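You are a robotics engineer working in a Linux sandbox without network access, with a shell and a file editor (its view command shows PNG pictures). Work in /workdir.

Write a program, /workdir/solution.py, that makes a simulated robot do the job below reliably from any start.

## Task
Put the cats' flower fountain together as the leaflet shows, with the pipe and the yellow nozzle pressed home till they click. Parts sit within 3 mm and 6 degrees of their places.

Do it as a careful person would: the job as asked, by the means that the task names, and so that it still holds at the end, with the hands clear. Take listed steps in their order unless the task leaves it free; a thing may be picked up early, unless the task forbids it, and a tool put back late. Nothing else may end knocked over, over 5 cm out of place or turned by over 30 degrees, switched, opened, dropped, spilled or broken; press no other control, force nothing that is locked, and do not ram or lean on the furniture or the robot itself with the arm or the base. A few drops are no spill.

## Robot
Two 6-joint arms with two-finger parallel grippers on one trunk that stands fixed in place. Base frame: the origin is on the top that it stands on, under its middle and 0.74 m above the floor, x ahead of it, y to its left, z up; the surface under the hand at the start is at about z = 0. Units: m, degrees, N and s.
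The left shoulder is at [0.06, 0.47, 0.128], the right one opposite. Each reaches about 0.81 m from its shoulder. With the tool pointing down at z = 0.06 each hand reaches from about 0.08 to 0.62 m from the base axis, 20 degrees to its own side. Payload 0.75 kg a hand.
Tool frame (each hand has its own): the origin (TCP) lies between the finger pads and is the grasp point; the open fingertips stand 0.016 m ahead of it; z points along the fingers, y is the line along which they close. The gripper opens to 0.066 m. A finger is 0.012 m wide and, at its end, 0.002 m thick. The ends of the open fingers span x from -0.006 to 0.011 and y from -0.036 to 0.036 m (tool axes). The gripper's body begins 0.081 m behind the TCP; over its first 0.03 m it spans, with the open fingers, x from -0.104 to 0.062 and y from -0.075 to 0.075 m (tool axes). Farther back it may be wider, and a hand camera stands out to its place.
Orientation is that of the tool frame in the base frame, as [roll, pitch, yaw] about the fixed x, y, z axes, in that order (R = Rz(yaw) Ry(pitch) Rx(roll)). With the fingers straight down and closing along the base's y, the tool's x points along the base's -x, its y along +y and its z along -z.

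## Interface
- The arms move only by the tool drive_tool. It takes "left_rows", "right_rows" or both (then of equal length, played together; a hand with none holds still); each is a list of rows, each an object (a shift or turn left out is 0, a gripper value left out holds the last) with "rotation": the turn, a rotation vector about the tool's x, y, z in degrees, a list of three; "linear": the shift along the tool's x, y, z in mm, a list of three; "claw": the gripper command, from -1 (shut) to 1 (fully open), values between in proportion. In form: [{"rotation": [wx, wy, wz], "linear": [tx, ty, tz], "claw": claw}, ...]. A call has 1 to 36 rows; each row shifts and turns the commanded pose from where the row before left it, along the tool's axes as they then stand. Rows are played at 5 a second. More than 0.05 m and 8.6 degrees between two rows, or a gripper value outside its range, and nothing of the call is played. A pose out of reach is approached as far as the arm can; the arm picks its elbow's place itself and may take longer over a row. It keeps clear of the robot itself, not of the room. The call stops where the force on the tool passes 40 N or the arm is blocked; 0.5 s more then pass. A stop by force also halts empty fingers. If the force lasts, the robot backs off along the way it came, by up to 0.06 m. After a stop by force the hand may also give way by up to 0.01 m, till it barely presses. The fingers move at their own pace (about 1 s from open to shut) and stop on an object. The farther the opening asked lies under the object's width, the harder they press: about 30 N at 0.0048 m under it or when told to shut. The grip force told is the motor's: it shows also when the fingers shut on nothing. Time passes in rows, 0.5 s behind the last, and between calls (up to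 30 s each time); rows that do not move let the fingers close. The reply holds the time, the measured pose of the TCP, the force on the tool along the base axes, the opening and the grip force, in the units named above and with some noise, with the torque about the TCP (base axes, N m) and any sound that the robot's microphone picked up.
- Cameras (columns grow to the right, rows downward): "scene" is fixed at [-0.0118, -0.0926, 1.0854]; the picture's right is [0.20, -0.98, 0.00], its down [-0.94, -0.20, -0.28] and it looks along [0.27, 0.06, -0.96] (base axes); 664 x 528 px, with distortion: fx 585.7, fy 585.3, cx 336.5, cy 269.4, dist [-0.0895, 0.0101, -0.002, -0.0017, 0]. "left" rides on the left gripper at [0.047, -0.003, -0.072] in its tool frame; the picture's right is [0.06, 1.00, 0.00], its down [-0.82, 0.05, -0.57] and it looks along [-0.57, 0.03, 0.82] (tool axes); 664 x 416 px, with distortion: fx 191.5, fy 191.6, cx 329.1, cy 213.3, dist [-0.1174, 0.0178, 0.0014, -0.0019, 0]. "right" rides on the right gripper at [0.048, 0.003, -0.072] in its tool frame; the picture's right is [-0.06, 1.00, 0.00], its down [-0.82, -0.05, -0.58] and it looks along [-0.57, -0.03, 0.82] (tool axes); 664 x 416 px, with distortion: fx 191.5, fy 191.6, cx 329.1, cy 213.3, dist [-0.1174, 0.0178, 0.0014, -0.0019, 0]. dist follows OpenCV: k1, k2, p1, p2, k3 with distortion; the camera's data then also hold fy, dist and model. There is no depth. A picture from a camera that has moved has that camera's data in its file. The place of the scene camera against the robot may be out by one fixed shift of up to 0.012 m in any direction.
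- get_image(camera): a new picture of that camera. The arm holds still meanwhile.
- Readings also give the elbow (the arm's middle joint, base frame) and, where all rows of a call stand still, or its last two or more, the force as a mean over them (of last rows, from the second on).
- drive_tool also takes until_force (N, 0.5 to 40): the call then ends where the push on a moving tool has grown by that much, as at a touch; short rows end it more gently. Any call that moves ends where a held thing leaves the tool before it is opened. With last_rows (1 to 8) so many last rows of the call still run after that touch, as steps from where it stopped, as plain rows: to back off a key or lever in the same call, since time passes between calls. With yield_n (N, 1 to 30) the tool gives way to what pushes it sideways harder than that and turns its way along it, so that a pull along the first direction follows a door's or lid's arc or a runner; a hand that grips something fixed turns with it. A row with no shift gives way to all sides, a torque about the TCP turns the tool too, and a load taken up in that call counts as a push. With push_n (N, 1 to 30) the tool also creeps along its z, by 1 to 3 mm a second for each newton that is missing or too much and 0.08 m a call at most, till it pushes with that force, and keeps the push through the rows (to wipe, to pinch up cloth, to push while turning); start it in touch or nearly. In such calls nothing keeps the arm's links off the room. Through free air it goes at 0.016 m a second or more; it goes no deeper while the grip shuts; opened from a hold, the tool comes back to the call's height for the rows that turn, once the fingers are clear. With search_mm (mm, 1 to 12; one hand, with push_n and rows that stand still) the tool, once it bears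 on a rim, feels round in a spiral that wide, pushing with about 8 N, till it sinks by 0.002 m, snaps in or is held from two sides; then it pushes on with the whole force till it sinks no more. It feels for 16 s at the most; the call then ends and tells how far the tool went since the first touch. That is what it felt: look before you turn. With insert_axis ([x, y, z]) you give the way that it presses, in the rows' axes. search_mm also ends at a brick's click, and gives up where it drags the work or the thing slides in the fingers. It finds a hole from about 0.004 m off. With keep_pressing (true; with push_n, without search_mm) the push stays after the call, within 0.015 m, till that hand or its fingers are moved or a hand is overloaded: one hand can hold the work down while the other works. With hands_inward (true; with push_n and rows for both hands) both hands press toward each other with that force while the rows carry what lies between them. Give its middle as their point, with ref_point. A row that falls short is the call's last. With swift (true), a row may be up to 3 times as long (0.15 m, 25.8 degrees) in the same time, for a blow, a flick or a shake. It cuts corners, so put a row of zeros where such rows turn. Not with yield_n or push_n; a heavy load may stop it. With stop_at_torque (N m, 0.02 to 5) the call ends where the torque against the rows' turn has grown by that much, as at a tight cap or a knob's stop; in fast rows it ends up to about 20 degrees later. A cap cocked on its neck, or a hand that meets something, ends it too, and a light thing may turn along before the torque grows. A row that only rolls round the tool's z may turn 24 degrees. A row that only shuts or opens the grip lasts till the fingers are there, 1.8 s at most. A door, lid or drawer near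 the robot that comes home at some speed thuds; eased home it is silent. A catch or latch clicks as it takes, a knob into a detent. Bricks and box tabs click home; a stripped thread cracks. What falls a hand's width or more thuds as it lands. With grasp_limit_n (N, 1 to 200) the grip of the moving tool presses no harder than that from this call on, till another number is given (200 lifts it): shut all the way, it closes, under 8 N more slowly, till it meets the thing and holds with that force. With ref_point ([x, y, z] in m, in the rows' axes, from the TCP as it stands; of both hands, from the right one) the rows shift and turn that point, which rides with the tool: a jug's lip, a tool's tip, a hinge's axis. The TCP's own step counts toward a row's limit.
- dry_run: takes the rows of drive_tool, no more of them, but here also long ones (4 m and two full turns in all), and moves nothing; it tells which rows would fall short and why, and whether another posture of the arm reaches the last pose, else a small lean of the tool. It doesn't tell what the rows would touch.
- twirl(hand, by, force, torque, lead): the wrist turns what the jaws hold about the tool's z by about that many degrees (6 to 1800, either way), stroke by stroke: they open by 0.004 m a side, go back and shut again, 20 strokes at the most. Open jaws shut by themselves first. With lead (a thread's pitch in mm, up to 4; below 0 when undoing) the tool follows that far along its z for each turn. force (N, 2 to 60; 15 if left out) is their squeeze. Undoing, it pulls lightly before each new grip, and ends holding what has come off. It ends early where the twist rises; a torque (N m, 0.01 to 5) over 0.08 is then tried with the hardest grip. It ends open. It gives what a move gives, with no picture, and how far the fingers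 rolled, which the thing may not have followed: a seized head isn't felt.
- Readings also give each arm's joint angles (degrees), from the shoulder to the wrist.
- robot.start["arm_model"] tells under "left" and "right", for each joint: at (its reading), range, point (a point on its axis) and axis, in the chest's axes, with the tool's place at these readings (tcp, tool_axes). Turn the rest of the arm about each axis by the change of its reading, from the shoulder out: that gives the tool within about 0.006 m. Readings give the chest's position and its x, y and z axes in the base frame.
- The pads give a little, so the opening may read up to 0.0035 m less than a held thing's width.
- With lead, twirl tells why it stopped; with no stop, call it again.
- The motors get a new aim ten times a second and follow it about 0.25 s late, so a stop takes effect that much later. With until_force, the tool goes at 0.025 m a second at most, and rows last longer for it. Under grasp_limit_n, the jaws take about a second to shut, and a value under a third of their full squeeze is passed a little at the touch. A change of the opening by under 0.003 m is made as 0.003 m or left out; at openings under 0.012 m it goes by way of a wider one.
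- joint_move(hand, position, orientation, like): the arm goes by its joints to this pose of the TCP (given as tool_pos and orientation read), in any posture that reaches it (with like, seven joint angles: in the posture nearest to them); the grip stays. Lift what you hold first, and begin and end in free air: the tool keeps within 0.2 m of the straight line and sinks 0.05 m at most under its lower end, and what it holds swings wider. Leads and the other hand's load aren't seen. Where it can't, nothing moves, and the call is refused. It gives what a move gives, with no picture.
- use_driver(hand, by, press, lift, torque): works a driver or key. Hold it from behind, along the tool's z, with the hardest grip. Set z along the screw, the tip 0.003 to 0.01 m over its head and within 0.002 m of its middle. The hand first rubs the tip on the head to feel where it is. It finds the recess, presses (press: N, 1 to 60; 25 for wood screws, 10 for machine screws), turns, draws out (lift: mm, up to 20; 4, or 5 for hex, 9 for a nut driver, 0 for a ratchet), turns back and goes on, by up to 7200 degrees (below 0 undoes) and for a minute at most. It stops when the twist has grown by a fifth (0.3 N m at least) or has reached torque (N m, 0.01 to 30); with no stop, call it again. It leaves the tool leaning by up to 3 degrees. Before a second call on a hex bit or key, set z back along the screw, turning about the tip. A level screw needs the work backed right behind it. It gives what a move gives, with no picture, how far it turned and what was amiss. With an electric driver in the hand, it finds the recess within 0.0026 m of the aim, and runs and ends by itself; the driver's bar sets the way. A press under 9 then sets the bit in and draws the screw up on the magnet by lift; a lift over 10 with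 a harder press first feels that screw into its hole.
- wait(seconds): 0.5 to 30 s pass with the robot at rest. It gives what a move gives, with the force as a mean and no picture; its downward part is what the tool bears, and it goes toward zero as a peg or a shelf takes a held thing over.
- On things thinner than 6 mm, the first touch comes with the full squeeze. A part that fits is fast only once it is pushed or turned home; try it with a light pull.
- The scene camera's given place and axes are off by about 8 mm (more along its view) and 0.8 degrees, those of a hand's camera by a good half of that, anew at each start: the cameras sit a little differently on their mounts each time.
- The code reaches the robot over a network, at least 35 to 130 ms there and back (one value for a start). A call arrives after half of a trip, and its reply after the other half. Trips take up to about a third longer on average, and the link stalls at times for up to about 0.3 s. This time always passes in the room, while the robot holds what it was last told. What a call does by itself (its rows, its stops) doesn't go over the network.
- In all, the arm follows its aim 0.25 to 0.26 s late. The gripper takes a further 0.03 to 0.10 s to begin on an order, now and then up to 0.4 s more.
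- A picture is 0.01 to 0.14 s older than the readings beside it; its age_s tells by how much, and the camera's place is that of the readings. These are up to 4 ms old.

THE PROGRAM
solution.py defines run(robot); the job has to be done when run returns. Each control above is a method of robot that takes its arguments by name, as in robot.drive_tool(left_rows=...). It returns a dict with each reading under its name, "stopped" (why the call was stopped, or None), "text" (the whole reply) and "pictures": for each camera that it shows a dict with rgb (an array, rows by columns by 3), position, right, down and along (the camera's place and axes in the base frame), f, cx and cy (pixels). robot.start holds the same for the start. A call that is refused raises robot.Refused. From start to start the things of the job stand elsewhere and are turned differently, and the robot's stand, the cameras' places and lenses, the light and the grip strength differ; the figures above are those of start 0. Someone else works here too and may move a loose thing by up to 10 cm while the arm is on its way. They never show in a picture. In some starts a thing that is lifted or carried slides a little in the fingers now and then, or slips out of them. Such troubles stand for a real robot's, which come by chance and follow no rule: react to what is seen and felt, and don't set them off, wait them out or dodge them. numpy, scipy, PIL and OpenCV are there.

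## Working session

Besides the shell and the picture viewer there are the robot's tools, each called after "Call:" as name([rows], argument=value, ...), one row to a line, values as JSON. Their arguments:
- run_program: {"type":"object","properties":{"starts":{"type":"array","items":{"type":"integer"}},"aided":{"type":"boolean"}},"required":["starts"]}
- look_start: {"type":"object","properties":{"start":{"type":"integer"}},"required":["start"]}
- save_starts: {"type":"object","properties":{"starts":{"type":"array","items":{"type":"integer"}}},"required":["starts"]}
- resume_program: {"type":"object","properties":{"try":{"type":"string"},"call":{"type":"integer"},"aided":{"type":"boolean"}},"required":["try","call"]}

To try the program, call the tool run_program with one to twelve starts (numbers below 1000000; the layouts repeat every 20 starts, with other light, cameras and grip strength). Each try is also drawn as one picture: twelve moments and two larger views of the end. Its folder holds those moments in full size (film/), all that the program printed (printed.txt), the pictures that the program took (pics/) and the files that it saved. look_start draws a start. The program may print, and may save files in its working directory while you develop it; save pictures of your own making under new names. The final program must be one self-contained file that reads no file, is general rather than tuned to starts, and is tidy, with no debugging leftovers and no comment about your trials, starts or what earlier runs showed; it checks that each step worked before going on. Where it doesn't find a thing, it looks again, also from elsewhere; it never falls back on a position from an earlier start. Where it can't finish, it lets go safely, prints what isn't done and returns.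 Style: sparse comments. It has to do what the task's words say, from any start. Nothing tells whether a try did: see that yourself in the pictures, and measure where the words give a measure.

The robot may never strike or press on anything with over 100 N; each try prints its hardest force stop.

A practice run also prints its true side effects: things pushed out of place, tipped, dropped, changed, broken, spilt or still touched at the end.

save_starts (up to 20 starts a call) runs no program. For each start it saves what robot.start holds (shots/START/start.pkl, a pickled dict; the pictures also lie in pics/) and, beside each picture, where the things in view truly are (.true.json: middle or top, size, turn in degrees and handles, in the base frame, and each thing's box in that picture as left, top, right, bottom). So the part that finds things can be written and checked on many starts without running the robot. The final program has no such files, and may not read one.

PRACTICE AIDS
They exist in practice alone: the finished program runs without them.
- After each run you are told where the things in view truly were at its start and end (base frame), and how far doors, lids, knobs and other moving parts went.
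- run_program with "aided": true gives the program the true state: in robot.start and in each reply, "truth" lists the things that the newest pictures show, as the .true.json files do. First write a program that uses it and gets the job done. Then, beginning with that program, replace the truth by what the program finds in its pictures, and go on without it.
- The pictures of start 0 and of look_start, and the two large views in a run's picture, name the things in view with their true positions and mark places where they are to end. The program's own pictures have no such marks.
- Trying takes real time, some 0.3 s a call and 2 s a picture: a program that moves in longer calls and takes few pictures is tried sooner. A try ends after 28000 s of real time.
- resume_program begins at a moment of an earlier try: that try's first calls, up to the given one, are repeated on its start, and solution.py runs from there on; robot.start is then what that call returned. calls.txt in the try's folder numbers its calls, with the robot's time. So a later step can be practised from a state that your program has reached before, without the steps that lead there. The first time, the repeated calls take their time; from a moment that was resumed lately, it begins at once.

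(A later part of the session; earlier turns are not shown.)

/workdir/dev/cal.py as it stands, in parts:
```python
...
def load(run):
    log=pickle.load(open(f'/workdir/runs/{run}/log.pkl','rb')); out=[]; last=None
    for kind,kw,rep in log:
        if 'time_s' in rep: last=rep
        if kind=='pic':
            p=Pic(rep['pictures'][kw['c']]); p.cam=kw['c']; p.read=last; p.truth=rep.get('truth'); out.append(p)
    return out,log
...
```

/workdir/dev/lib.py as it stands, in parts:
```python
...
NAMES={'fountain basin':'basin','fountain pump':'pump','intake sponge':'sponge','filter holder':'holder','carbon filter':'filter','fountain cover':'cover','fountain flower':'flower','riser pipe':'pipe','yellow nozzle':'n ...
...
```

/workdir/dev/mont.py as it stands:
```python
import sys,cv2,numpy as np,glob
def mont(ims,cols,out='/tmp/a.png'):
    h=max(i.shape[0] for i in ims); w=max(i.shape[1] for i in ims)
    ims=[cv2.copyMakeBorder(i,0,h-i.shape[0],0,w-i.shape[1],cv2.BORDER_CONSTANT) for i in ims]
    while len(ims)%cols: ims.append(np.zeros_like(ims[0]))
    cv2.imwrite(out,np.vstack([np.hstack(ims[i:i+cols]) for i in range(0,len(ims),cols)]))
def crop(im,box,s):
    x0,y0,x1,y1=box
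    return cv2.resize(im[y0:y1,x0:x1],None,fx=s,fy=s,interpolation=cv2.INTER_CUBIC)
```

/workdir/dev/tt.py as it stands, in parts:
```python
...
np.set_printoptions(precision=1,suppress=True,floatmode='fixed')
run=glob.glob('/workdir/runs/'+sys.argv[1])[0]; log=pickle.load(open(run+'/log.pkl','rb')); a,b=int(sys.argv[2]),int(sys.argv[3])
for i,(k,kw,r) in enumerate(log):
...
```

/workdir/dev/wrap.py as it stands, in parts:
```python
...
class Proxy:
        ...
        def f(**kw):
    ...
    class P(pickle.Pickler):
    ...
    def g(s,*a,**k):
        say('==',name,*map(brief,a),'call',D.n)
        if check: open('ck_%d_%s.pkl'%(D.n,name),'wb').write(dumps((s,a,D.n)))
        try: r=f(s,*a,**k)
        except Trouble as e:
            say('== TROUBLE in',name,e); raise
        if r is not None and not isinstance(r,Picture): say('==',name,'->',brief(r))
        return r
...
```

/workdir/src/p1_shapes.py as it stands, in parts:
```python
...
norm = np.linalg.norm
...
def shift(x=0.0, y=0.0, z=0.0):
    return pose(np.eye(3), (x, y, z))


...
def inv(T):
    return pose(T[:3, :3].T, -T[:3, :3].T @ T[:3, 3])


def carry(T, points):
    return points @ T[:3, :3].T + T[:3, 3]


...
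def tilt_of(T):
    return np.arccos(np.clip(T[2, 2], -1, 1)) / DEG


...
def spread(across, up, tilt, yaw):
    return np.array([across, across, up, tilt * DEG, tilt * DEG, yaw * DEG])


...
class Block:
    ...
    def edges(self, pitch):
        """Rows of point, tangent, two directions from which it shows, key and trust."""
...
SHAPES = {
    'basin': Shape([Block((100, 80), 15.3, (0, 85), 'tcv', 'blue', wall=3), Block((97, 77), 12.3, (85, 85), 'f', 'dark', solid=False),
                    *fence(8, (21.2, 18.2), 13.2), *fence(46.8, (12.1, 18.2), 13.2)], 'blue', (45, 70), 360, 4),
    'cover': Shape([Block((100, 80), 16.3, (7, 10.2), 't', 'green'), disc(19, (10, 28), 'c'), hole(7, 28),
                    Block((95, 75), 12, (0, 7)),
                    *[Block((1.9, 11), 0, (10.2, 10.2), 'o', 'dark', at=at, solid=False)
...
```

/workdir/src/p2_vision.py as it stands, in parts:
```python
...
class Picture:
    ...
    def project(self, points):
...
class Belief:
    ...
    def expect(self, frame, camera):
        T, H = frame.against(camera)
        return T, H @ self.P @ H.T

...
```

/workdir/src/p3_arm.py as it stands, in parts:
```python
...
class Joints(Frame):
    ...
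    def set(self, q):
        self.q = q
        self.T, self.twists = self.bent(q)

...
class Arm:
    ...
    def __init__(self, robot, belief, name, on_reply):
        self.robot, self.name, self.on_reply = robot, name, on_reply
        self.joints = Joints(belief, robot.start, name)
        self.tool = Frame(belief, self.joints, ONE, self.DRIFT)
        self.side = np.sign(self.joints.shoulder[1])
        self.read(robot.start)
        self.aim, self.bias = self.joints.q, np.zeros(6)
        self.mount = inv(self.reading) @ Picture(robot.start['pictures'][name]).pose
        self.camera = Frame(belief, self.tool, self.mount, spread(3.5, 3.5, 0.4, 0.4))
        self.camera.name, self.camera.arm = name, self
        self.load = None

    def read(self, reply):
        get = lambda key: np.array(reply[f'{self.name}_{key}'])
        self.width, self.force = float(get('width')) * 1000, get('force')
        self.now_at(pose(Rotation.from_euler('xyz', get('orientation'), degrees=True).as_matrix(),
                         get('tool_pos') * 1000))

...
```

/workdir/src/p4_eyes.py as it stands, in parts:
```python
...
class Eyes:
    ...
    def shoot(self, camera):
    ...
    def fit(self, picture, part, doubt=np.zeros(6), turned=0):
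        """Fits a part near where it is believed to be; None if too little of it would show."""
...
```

View /tmp/a.png

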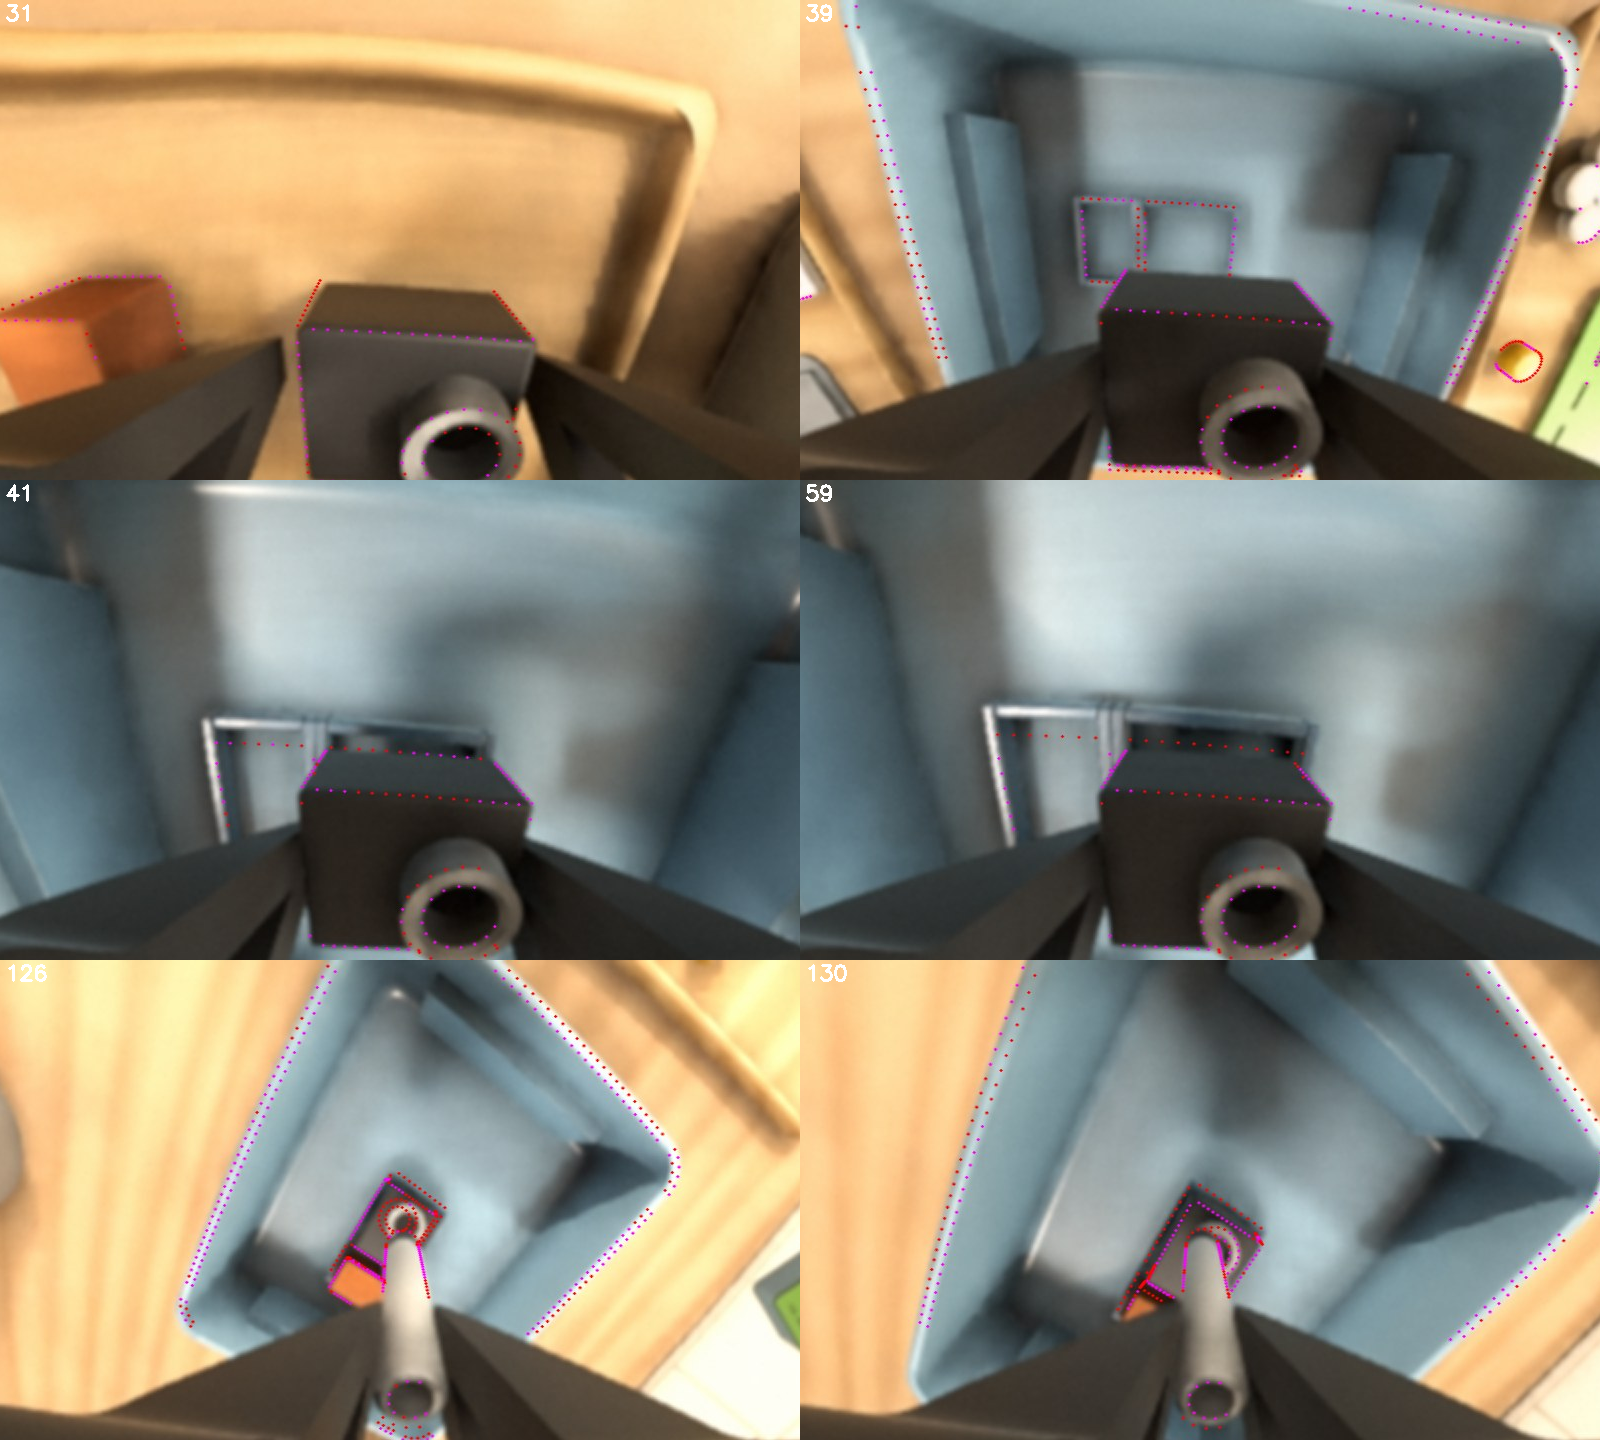

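```bash
cd /workdir/dev; cat > snap.py <<'E'
from lib import *
import zlib,io,os
class Mock:
    def get_image(s,camera): return s.rep
def loads(f,robot=None):
    class U(pickle.Unpickler):
        def persistent_load(s,i): return robot if i[0]=='robot' else globals()[i[1]] if i[0]=='cls' else SHAPES[i[1]]
    b=open(f,'rb').read()
    return U(io.BytesIO(b if 'ck_' in f else zlib.decompress(b))).load()
LOG={}
def get(run,n,kind='t'):
    run=run if run[0]=='/' else '/workdir/runs/'+run
    if run not in LOG: LOG[run]=pickle.load(open(run+'/log.pkl','rb'))
    r=Mock(); e,cam,extra=loads(f'{run}/{kind}{n:04d}.pkl',r); log=LOG[run]
    k,kw,rep=log[n-1] if not isinstance(log,dict) else log[n]
    shot=dict(rep['pictures'][cam.name]); shot['rgb']=cv2.imread(f'{run}/pics/{n:03d}_{cam.name}.png')[...,::-1]
    r.rep={'pictures':{cam.name:shot}}; e.truth=rep.get('truth',[])
    return e,cam,extra
def numbers(run,kind='t'): return sorted(int(f[-8:-4]) for f in glob.glob(f'/workdir/runs/{run}/{kind}[0-9]*.pkl'))
def labels(sh):
    lab={}
    for bi,bl in enumerate(sh.blocks):
        ks=bl.kinds
        for k in ks:
            bl.kinds=k
            for r_ in bl.edges(sh.pitch): lab[r_[:13].round(2).tobytes()]='%d%s'%(bi,k)
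        bl.kinds=ks
    return lab
E
cat > bench.py <<'E'
from snap import *
import multiprocessing as mp
LAB={n:labels(s) for n,s in SHAPES.items()}
only=sys.argv[2].split(',') if len(sys.argv)>2 else None; STEP=int(sys.argv[3]) if len(sys.argv)>3 else 3
def one(a):
    run,n=a; e,cam,tr=get(run,n); p=e.shoot(cam); out=[]
    for part in e.parts:
        if not part.known or not part.shape.colour or (only and part.name not in only): continue
        W=part.world; c=[t for t in e.truth if NAMES.get(t['name'])==part.name and norm(np.array(t['centre'])*1e3-carry(W,part.shape.middle))<2.5 and abs(t['tilt']-tilt_of(W))<2]
        if not c: continue
        ex=e.belief.expect(part,cam)[0]; f=e.fit(p,part,spread(.7,.7,.4,.5))
        if not f or not f.count: continue
        held=any(a.load is part for a in e.arms); where='own' if held and cam.arm and cam.arm.load is part else 'scene' if not cam.arm else 'near' if norm(carry(ex,part.shape.middle))<150 else 'far'
        d=carry(inv(ex)@f.pose,part.shape.middle)-part.shape.middle; px=norm(carry(f.pose,f.edges[:,:3]),axis=1)/p.focal[0]
        T0=part.T; a=e.random.uniform(0,7); part.T=T0@shift(9*np.cos(a),9*np.sin(a)); g=e.fit(p,part); part.T=T0
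        out.append((part.name,where,run,n,f.quality,f.count,W[:3,:3]@d,[LAB[part.name][r[:13].round(2).tobytes()] for r in f.edges],f.met,f.miss,f.miss*px,g.quality if g and g.count>=20 else np.nan))
    return out
jobs=[(os.path.basename(r),n) for r in sorted(glob.glob('/workdir/runs/'+sys.argv[1])) for n in numbers(os.path.basename(r))[1::STEP]]
with mp.Pool(2) as P: R=[x for o in P.map(one,jobs,8) for x in o]
pickle.dump(R,open('/tmp/bench.pkl','wb'))
for name in SHAPES:
    for w in ('scene','far','near','own'):
        A=[r for r in R if r[0]==name and r[1]==w]
        if len(A)<3: continue
        q=np.array([r[4] for r in A]); d=np.array([r[6] for r in A]); L=np.concatenate([r[7] for r in A]); met=np.concatenate([r[8] for r in A]); mm=np.concatenate([r[10] for r in A])
        s='%-6s %-5s %3d q %.2f %.2f %.2f wrong %.2f %.2f dz %+.1f sd %.1f %.1f |'%(name,w,len(A),*np.percentile(q,[3,15,50]),*np.nanpercentile([r[11] for r in A]+[0],[50,95]),d[:,2].mean(),np.sqrt((d[:,:2]**2).mean()),d[:,2].std())
        for l in sorted(set(L)):
            m=L==l
            if m.sum()>30 and not(name in('flower','cover') and l[0] in '2345789' ): s+=' %s %.0f%%%+.1f'%(l,100*met[m].mean(),np.median(mm[m&met]) if (m&met).any() else 0)
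        print(s)
E
export OMP_NUM_THREADS=1; time python3 bench.py '010_start*'
```

```text
[ WARN:0@0.801] global loadsave.cpp:275 findDecoder imread_('/workdir/runs/010_start100/pics/066_left.png'): can't open/read file: check file path/integrity
[ WARN:0@0.894] global loadsave.cpp:275 findDecoder imread_('/workdir/runs/010_start100/pics/010_left.png'): can't open/read file: check file path/integrity
[ WARN:0@0.917] global loadsave.cpp:275 findDecoder imread_('/workdir/runs/010_start101/pics/088_left.png'): can't open/read file: check file path/integrity
[ WARN:0@0.919] global loadsave.cpp:275 findDecoder imread_('/workdir/runs/010_start101/pics/144_left.png'): can't open/read file: check file path/integrity
[ WARN:0@0.921] global loadsave.cpp:275 findDecoder imread_('/workdir/runs/010_start101/pics/217_right.png'): can't open/read file: check file path/integrity
[ WARN:0@0.923] global loadsave.cpp:275 findDecoder imread_('/workdir/runs/010_start101/pics/282_right.png'): can't open/read file: check file path/integrity
[ WARN:0@0.925] global loadsave.cpp:275 findDecoder imread_('/workdir/runs/010_start101/pics/340_left.png'): can't open/read file: check file path/integrity
[ WARN:0@1.054] global loadsave.cpp:275 findDecoder imread_('/workdir/runs/010_start107/pics/025_left.png'): can't open/read file: check file path/integrity
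[ WARN:0@1.056] global loadsave.cpp:275 findDecoder imread_('/workdir/runs/010_start107/pics/075_left.png'): can't open/read file: check file path/integrity
[ WARN:0@1.058] global loadsave.cpp:275 findDecoder imread_('/workdir/runs/010_start107/pics/135_right.png'): can't open/read file: check file path/integrity
[ WARN:0@1.059] global loadsave.cpp:275 findDecoder imread_('/workdir/runs/010_start107/pics/197_right.png'): can't open/read file: check file path/integrity
[ WARN:0@1.061] global loadsave.cpp:275 findDecoder imread_('/workdir/runs/010_start107/pics/259_left.png'): can't open/read file: check file path/integrity
[ WARN:0@1.062] global loadsave.cpp:275 findDecoder imread_('/workdir/runs/010_start107/pics/318_left.png'): can't open/read file: check file path/integrity
[ WARN:0@1.064] global loadsave.cpp:275 findDecoder imread_('/workdir/runs/010_start107/pics/376_left.png'): can't open/read file: check file path/integrity
[ WARN:0@1.253] global loadsave.cpp:275 findDecoder imread_('/workdir/runs/010_start110/pics/025_left.png'): can't open/read file: check file path/integrity
[ WARN:0@1.263] global loadsave.cpp:275 findDecoder imread_('/workdir/runs/010_start101/pics/045_left.png'): can't open/read file: check file path/integrity
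[ WARN:0@1.280] global loadsave.cpp:275 findDecoder imread_('/workdir/runs/010_start110/pics/140_right.png'): can't open/read file: check file path/integrity
[ WARN:0@1.283] global loadsave.cpp:275 findDecoder imread_('/workdir/runs/010_start110/pics/203_right.png'): can't open/read file: check file path/integrity
[ WARN:0@1.285] global loadsave.cpp:275 findDecoder imread_('/workdir/runs/010_start110/pics/264_left.png'): can't open/read file: check file path/integrity
[ WARN:0@1.286] global loadsave.cpp:275 findDecoder imread_('/workdir/runs/010_start110/pics/325_left.png'): can't open/read file: check file path/integrity
[ WARN:0@1.716] global loadsave.cpp:275 findDecoder imread_('/workdir/runs/010_start111/pics/010_left.png'): can't open/read file: check file path/integrity
[ WARN:0@1.718] global loadsave.cpp:275 findDecoder imread_('/workdir/runs/010_start111/pics/054_right.png'): can't open/read file: check file path/integrity
[ WARN:0@1.720] global loadsave.cpp:275 findDecoder imread_('/workdir/runs/010_start111/pics/116_right.png'): can't open/read file: check file path/integrity
[ WARN:0@1.722] global loadsave.cpp:275 findDecoder imread_('/workdir/runs/010_start111/pics/179_right.png'): can't open/read file: check file path/integrity
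[ WARN:0@1.724] global loadsave.cpp:275 findDecoder imread_('/workdir/runs/010_start111/pics/226_right.png'): can't open/read file: check file path/integrity
[ WARN:0@1.726] global loadsave.cpp:275 findDecoder imread_('/workdir/runs/010_start111/pics/287_left.png'): can't open/read file: check file path/integrity
[ WARN:0@1.729] global loadsave.cpp:275 findDecoder imread_('/workdir/runs/010_start111/pics/340_right.png'): can't open/read file: check file path/integrity
[ WARN:0@1.731] global loadsave.cpp:275 findDecoder imread_('/workdir/runs/010_start111/pics/395_left.png'): can't open/read file: check file path/integrity
[ WARN:0@1.735] global loadsave.cpp:275 findDecoder imread_('/workdir/runs/010_start110/pics/096_left.png'): can't open/read file: check file path/integrity
[ WARN:0@1.754] global loadsave.cpp:275 findDecoder imread_('/workdir/runs/010_start6/pics/056_left.png'): can't open/read file: check file path/integrity
[ WARN:0@1.756] global loadsave.cpp:275 findDecoder imread_('/workdir/runs/010_start6/pics/193_right.png'): can't open/read file: check file path/integrity
[ WARN:0@1.883] global loadsave.cpp:275 findDecoder imread_('/workdir/runs/010_start6/pics/263_left.png'): can't open/read file: check file path/integrity
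[ WARN:0@1.957] global loadsave.cpp:275 findDecoder imread_('/workdir/runs/010_start6/pics/138_left.png'): can't open/read file: check file path/integrity
[ WARN:0@2.176] global loadsave.cpp:275 findDecoder imread_('/workdir/runs/010_start6/pics/329_left.png'): can't open/read file: check file path/integrity
[ WARN:0@2.318] global loadsave.cpp:275 findDecoder imread_('/workdir/runs/010_start6/pics/386_left.png'): can't open/read file: check file path/integrity
multiprocessing.pool.RemoteTraceback: 
"""
Traceback (most recent call last):
  File "/workdir/dev/bench.py", line 6, in one
    run,n=a; e,cam,tr=get(run,n); p=e.shoot(cam); out=[]
                      ~~~^^^^^^^
  File "/workdir/dev/snap.py", line 16, in get
    shot=dict(rep['pictures'][cam.name]); shot['rgb']=cv2.imread(f'{run}/pics/{n:03d}_{cam.name}.png')[...,::-1]
                                                      ~~~~~~~~~~~~~~~~~~~~~~~~~~~~~~~~~~~~~~~~~~~~~~~~^^^^^^^^^^
TypeError: 'NoneType' object is not subscriptable
"""

The above exception was the direct cause of the following exception:

Traceback (most recent call last):
  File "/workdir/dev/bench.py", line 19, in <module>
    with mp.Pool(2) as P: R=[x for o in P.map(one,jobs,8) for x in o]
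                                        ~~~~~^^^^^^^^^^^^
TypeError: 'NoneType' object is not subscriptable

real	0m2.532s
user	0m3.693s
sys	0m0.340s
```

```bash
cd /workdir; ls runs/010_start110/pics/*.png | xargs -n1 basename | tr '\n' ' ' | cut -c1-500; echo; ls runs/010_start110/pics/*.png | wc -l; ls runs/010_start110/t0*.pkl | wc -l; ls runs/010_start110/t0*.pkl | head -12 | xargs -n1 basename | tr '\n' ' '; du -sh runs/010_start110
```

```text
000_left.png 000_right.png 000_scene.png 001_left.png 002_right.png 006_scene.png 007_scene.png 008_left.png 009_right.png 011_left.png 014_left.png 016_left.png 019_left.png 023_right.png 025_right.png 030_left.png 033_left.png 035_left.png 037_left.png 038_left.png 042_left.png 047_left.png 049_left.png 052_left.png 060_left.png 063_left.png 065_left.png 067_left.png 070_left.png 074_left.png 076_left.png 079_left.png 081_left.png 085_left.png 089_left.png 093_left.png 095_left.png 097_left.pn

159
154
t0005.pkl t0006.pkl t0007.pkl t0008.pkl t0010.pkl t0012.pkl t0014.pkl t0016.pkl t0019.pkl t0021.pkl t0025.pkl t0027.pkl 104M	runs/010_start110
```

```bash
cd /workdir/dev; python3 - <<'E'
s=open('snap.py').read()
s=s.replace("    if run not in LOG: LOG[run]=pickle.load(open(run+'/log.pkl','rb'))\n","""    if run not in LOG:
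        LOG[run]=pickle.load(open(run+'/log.pkl','rb'))
        fs=sorted((f for f in glob.glob(run+'/pics/*.png') if '/000_' not in f),key=lambda f:int(os.path.basename(f).split('_')[0]))
        PICS[run]=dict(zip([i+1 for i,l in enumerate(LOG[run]) if l[0]=='get_image'],fs))
""").replace("LOG={}","LOG={}; PICS={}").replace("f'{run}/pics/{n:03d}_{cam.name}.png'","PICS[run][n]")
open('snap.py','w').write(s)
E
export OMP_NUM_THREADS=1; time python3 bench.py '010_start*' 2>&1 | tail -40
```

```text
basin  scene   6 q 0.67 0.70 0.83 wrong 0.30 0.48 dz -2.4 sd 0.8 1.5 | 0c 99%-0.0 0t 97%+0.2 0v 46%-0.0 1f 69%-1.0 2f 61%+0.9 3n 39%-0.9 4f 67%+0.2 5n 53%-0.6
basin  far   143 q 0.00 0.47 0.66 wrong 0.24 0.76 dz -0.1 sd 0.6 0.6 | 0c 81%-0.1 0t 62%+0.2 0v 52%-0.0 1f 64%-0.2 2f 61%+0.4 3n 31%-0.6 4f 59%+0.3 5n 42%+0.0
basin  near   39 q 0.03 0.42 0.61 wrong 0.19 0.65 dz +0.2 sd 0.6 0.5 | 0c 39%-0.0 0t 61%+0.1 0v 34%+0.1 1f 63%-0.1 2f 77%+0.0 3n 17%-0.0 4f 56%+0.1 5n 41%-0.0
cover  scene   6 q 0.97 0.99 1.00 wrong 0.36 0.84 dz +3.0 sd 3.2 6.9 | 0t 99%+0.3 1c 100%-0.2 6o 100%+0.2
cover  far   121 q 0.09 0.59 0.93 wrong 0.24 0.55 dz -0.1 sd 0.4 0.6 | 0t 85%+0.1 1c 78%-0.1 6o 72%+0.0
cover  near   26 q 0.86 0.91 0.96 wrong 0.06 0.42 dz -0.0 sd 0.1 0.1 | 0t 96%+0.1 1c 69%+0.0 6o 97%-0.1
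cover  own    10 q 0.81 0.83 0.90 wrong 0.26 0.49 dz +0.2 sd 0.2 0.4 | 0t 92%-0.1 1c 87%+0.0 6o 78%+0.2
holder scene   6 q 0.76 0.81 0.86 wrong 0.32 0.46 dz +3.6 sd 2.2 5.2 | 0b 90%+0.2 0t 96%-0.1 1c 91%-0.2 2o 93%-0.6 3f 60%+1.0 4n 76%-0.9 5f 72%+0.1 6n 70%-0.6
holder far    58 q 0.33 0.50 0.70 wrong 0.29 0.70 dz -0.0 sd 0.5 0.6 | 0b 78%+0.1 0t 68%+0.0 1c 87%-0.0 2o 71%-0.2 3f 58%+0.3 4n 73%-0.1 5f 66%+0.1 6n 65%-0.0
holder near   25 q 0.09 0.37 0.57 wrong 0.21 0.47 dz -0.5 sd 1.2 1.0 | 0b 44%-0.0 0t 62%+0.0 1c 78%-0.0 2o 74%+0.0 3f 65%-0.1 4n 58%+0.1 5f 69%+0.0 6n 76%+0.0
holder own     9 q 0.33 0.51 0.69 wrong 0.28 0.65 dz -0.9 sd 1.7 1.6 | 0t 66%+0.1 1c 78%+0.0 2o 74%+0.1 3f 59%+0.1 4n 50%+0.2 5f 74%+0.1 6n 66%+0.2
filter scene  12 q 0.63 0.73 0.89 wrong 0.39 0.93 dz +1.1 sd 2.1 5.0 | 0b 76%-1.2 0t 94%-0.7 1b 92%+0.9 1c 95%+0.1 1t 81%-0.3 1v 81%+0.0
filter far   101 q 0.43 0.60 0.87 wrong 0.13 0.71 dz +0.0 sd 0.8 0.7 | 0b 68%-0.2 0t 92%+0.1 1b 78%-0.2 1c 74%+0.5 1t 79%-0.1 1v 88%-0.1
filter near   20 q 0.45 0.48 0.58 wrong 0.04 0.36 dz -0.2 sd 1.1 0.8 | 0b 41%-0.2 0t 81%-0.2 1b 74%-0.0 1c 48%+0.0 1t 63%-0.0 1v 66%-0.0
filter own    19 q 0.25 0.59 0.86 wrong 0.15 0.35 dz -0.5 sd 0.6 1.8 | 0b 82%-0.1 0t 83%-0.1 1b 49%-0.2 1c 60%+0.1 1t 63%-0.1 1v 76%-0.1
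pump   scene   6 q 0.77 0.79 0.84 wrong 0.21 0.32 dz +1.9 sd 3.5 7.2 | 0c 82%-0.5 0t 94%-0.3 0v 49%-0.7 1o 94%+0.2 2o 100%-0.7
pump   far    21 q 0.33 0.59 0.73 wrong 0.11 0.25 dz -0.3 sd 0.3 0.5 | 0c 52%-0.2 0t 82%-0.1 0v 37%-0.4 1o 87%+0.1 2o 90%-0.1
pump   near   29 q 0.43 0.54 0.65 wrong 0.10 0.29 dz -0.3 sd 0.4 0.4 | 0c 72%+0.0 0t 83%-0.1 0v 32%-0.2 1o 77%+0.0 2o 55%+0.0
pump   own    13 q 0.37 0.49 0.67 wrong 0.07 0.19 dz -0.5 sd 0.3 0.3 | 0c 63%+0.0 0t 72%-0.1 0v 62%-0.1 1o 51%+0.1 2o 72%-0.0
sponge scene   6 q 0.84 0.89 0.95 wrong 0.25 0.49 dz +1.2 sd 3.2 7.0 | 0b 86%-0.4 0c 100%-0.2 0t 97%-0.3 0v 91%-0.4
sponge far    27 q 0.29 0.41 0.68 wrong 0.18 0.35 dz -0.6 sd 1.2 0.9 | 0b 55%-0.4 0c 79%-0.0 0t 76%-0.2 0v 63%-0.5
sponge near   28 q 0.49 0.60 0.86 wrong 0.10 0.41 dz -0.5 sd 0.3 0.3 | 0b 62%-0.2 0c 90%+0.0 0t 89%-0.1 0v 68%-0.3
sponge own     8 q 0.32 0.38 0.52 wrong 0.18 0.28 dz -0.6 sd 1.4 0.3 | 0b 41%-0.1 0c 83%-0.0 0t 90%-0.1 0v 26%-0.2
flower scene   6 q 0.94 0.98 1.00 wrong 0.07 0.16 dz +1.2 sd 2.5 4.4 | 0t 97%-0.1 1t 100%-0.2
flower far    72 q 0.21 0.79 0.92 wrong 0.09 0.26 dz -0.1 sd 0.4 0.6 | 0t 86%+0.0 1t 86%-0.1
flower near   26 q 0.57 0.64 0.90 wrong 0.05 0.13 dz +0.1 sd 0.3 0.3 | 0t 91%+0.1 1t 93%+0.0
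flower own    10 q 0.52 0.66 0.90 wrong 0.04 0.09 dz +0.1 sd 0.1 0.1 | 0t 95%+0.0 1t 83%-0.0
nozzle scene   6 q 0.37 0.39 0.60 wrong 0.15 0.35 dz -3.4 sd 1.8 5.1 | 0b 41%-0.5 0t 84%-0.6 0v 43%-0.7
nozzle far    66 q 0.30 0.38 0.69 wrong 0.09 0.25 dz -0.1 sd 0.4 0.5 | 0b 66%-0.1 0t 52%-0.1 0v 80%+0.0
nozzle near   11 q 0.41 0.71 0.78 wrong 0.04 0.08 dz -0.3 sd 0.1 0.3 | 0b 82%-0.0 0t 71%-0.1 0v 87%+0.1
nozzle own     9 q 0.78 0.85 0.90 wrong 0.05 0.09 dz -0.0 sd 0.1 0.1 | 0b 96%+0.0 0t 79%+0.0
pipe   scene   6 q 0.48 0.59 0.79 wrong 0.08 0.76 dz +1.2 sd 1.4 2.3 | 0b 40%+0.2 0t 42%+0.6 0v 81%+0.2 1o 82%-0.9
pipe   far    55 q 0.18 0.38 0.47 wrong 0.09 0.66 dz -0.0 sd 0.5 0.4 | 0b 6%+0.5 0t 53%-0.1 0v 56%+0.0 1o 73%-0.3
pipe   near   56 q 0.13 0.23 0.44 wrong 0.07 0.36 dz +0.3 sd 0.6 0.7 | 0b 2%-0.3 0t 21%+0.0 0v 44%+0.1 1o 78%-0.1
pipe   own    10 q 0.21 0.22 0.33 wrong 0.06 0.26 dz +0.8 sd 0.6 0.7 | 0b 15%+0.0 0t 14%+0.0 0v 26%+0.1 1o 77%-0.0
real	0m26.907s
user	0m50.240s
sys	0m1.538s
```

```bash
cd /workdir/dev; cat > vw.py <<'E'
# vw.py part where qlo qhi count  |  vw.py part run n,n,n
from snap import *
def tile(run,n,name,S=400,kind='t',which=None):
    e,cam,_=get(run,n,kind); p=e.shoot(cam); best=None
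    for part in e.parts:
        if part.name==name and part.known:
            f=e.fit(p,part,spread(.7,.7,.4,.5))
            if f and f.count and (best is None or f.quality<best.quality): best=f
    f=best; uv=p.project(carry(f.pose,f.edges[:,:3])); c=(uv.min(0)+uv.max(0))/2; h=max((uv.max(0)-uv.min(0)).max()/2+8,20); s=S/2/h
    M=np.array([[s,0,S/2-s*c[0]],[0,s,S/2-s*c[1]]]); im=cv2.warpAffine(np.ascontiguousarray(e.robot.rep['pictures'][cam.name]['rgb'][...,::-1]),M,(S,S),flags=cv2.INTER_CUBIC)
    for u,m in zip(uv,f.met): cv2.circle(im,tuple(((u*s+M[:,2])*16).astype(int)),18,(255,0,255) if m else (0,0,255),-1,cv2.LINE_AA,4)
    cv2.putText(im,'%s %d q%.2f'%(run[4:].replace('start',''),n,f.quality),(4,14),0,.5,(0,0,0),3); cv2.putText(im,'%s %d q%.2f'%(run[4:].replace('start',''),n,f.quality),(4,14),0,.5,(255,255,255),1); return im
if __name__=='__main__':
    R=pickle.load(open('/tmp/bench.pkl','rb')); ims=[]
    for spec in sys.argv[1:]:
        name,w,lo,hi,k=spec.split(':'); A=[r for r in R if r[0]==name and r[1] in w and float(lo)<=r[4]<=float(hi) and r[5]>=20]
        ims+=[tile(r[2],r[3],name) for r in [A[i] for i in np.unique(np.linspace(0,len(A)-1,int(k)).astype(int))]]
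    mont(ims,4)
E
python3 vw.py pipe:own:0:1:4 pipe:near:0:0.5:4 pipe:far:0:0.5:4
```

```text
(no output)
```

View /tmp/a.png

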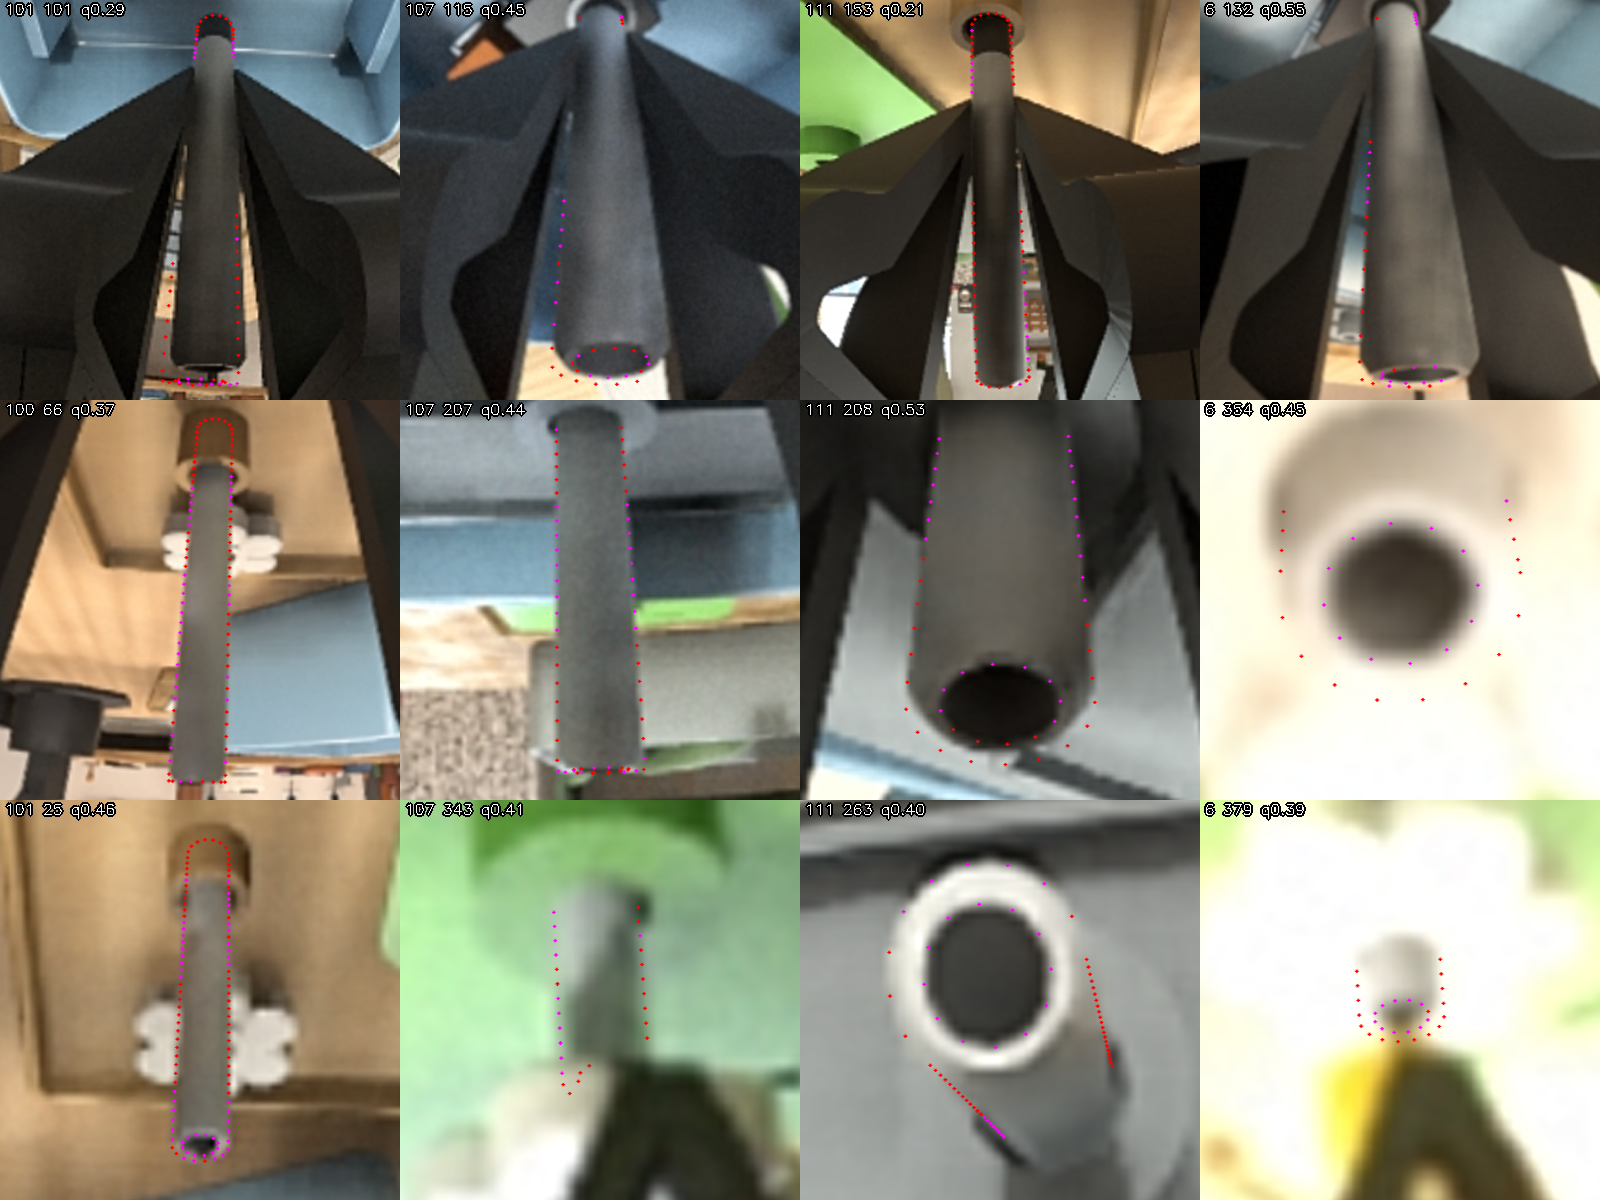

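```bash
cd /workdir/dev; export OMP_NUM_THREADS=1; python3 vw.py basin:far:0:0.45:4 cover:far:0:0.6:2 holder:near,own:0:0.55:3 filter:near,own:0:0.55:3 sponge:own,far:0:0.45:2 nozzle:far:0:0.45:2
```

```text
(no output)
```

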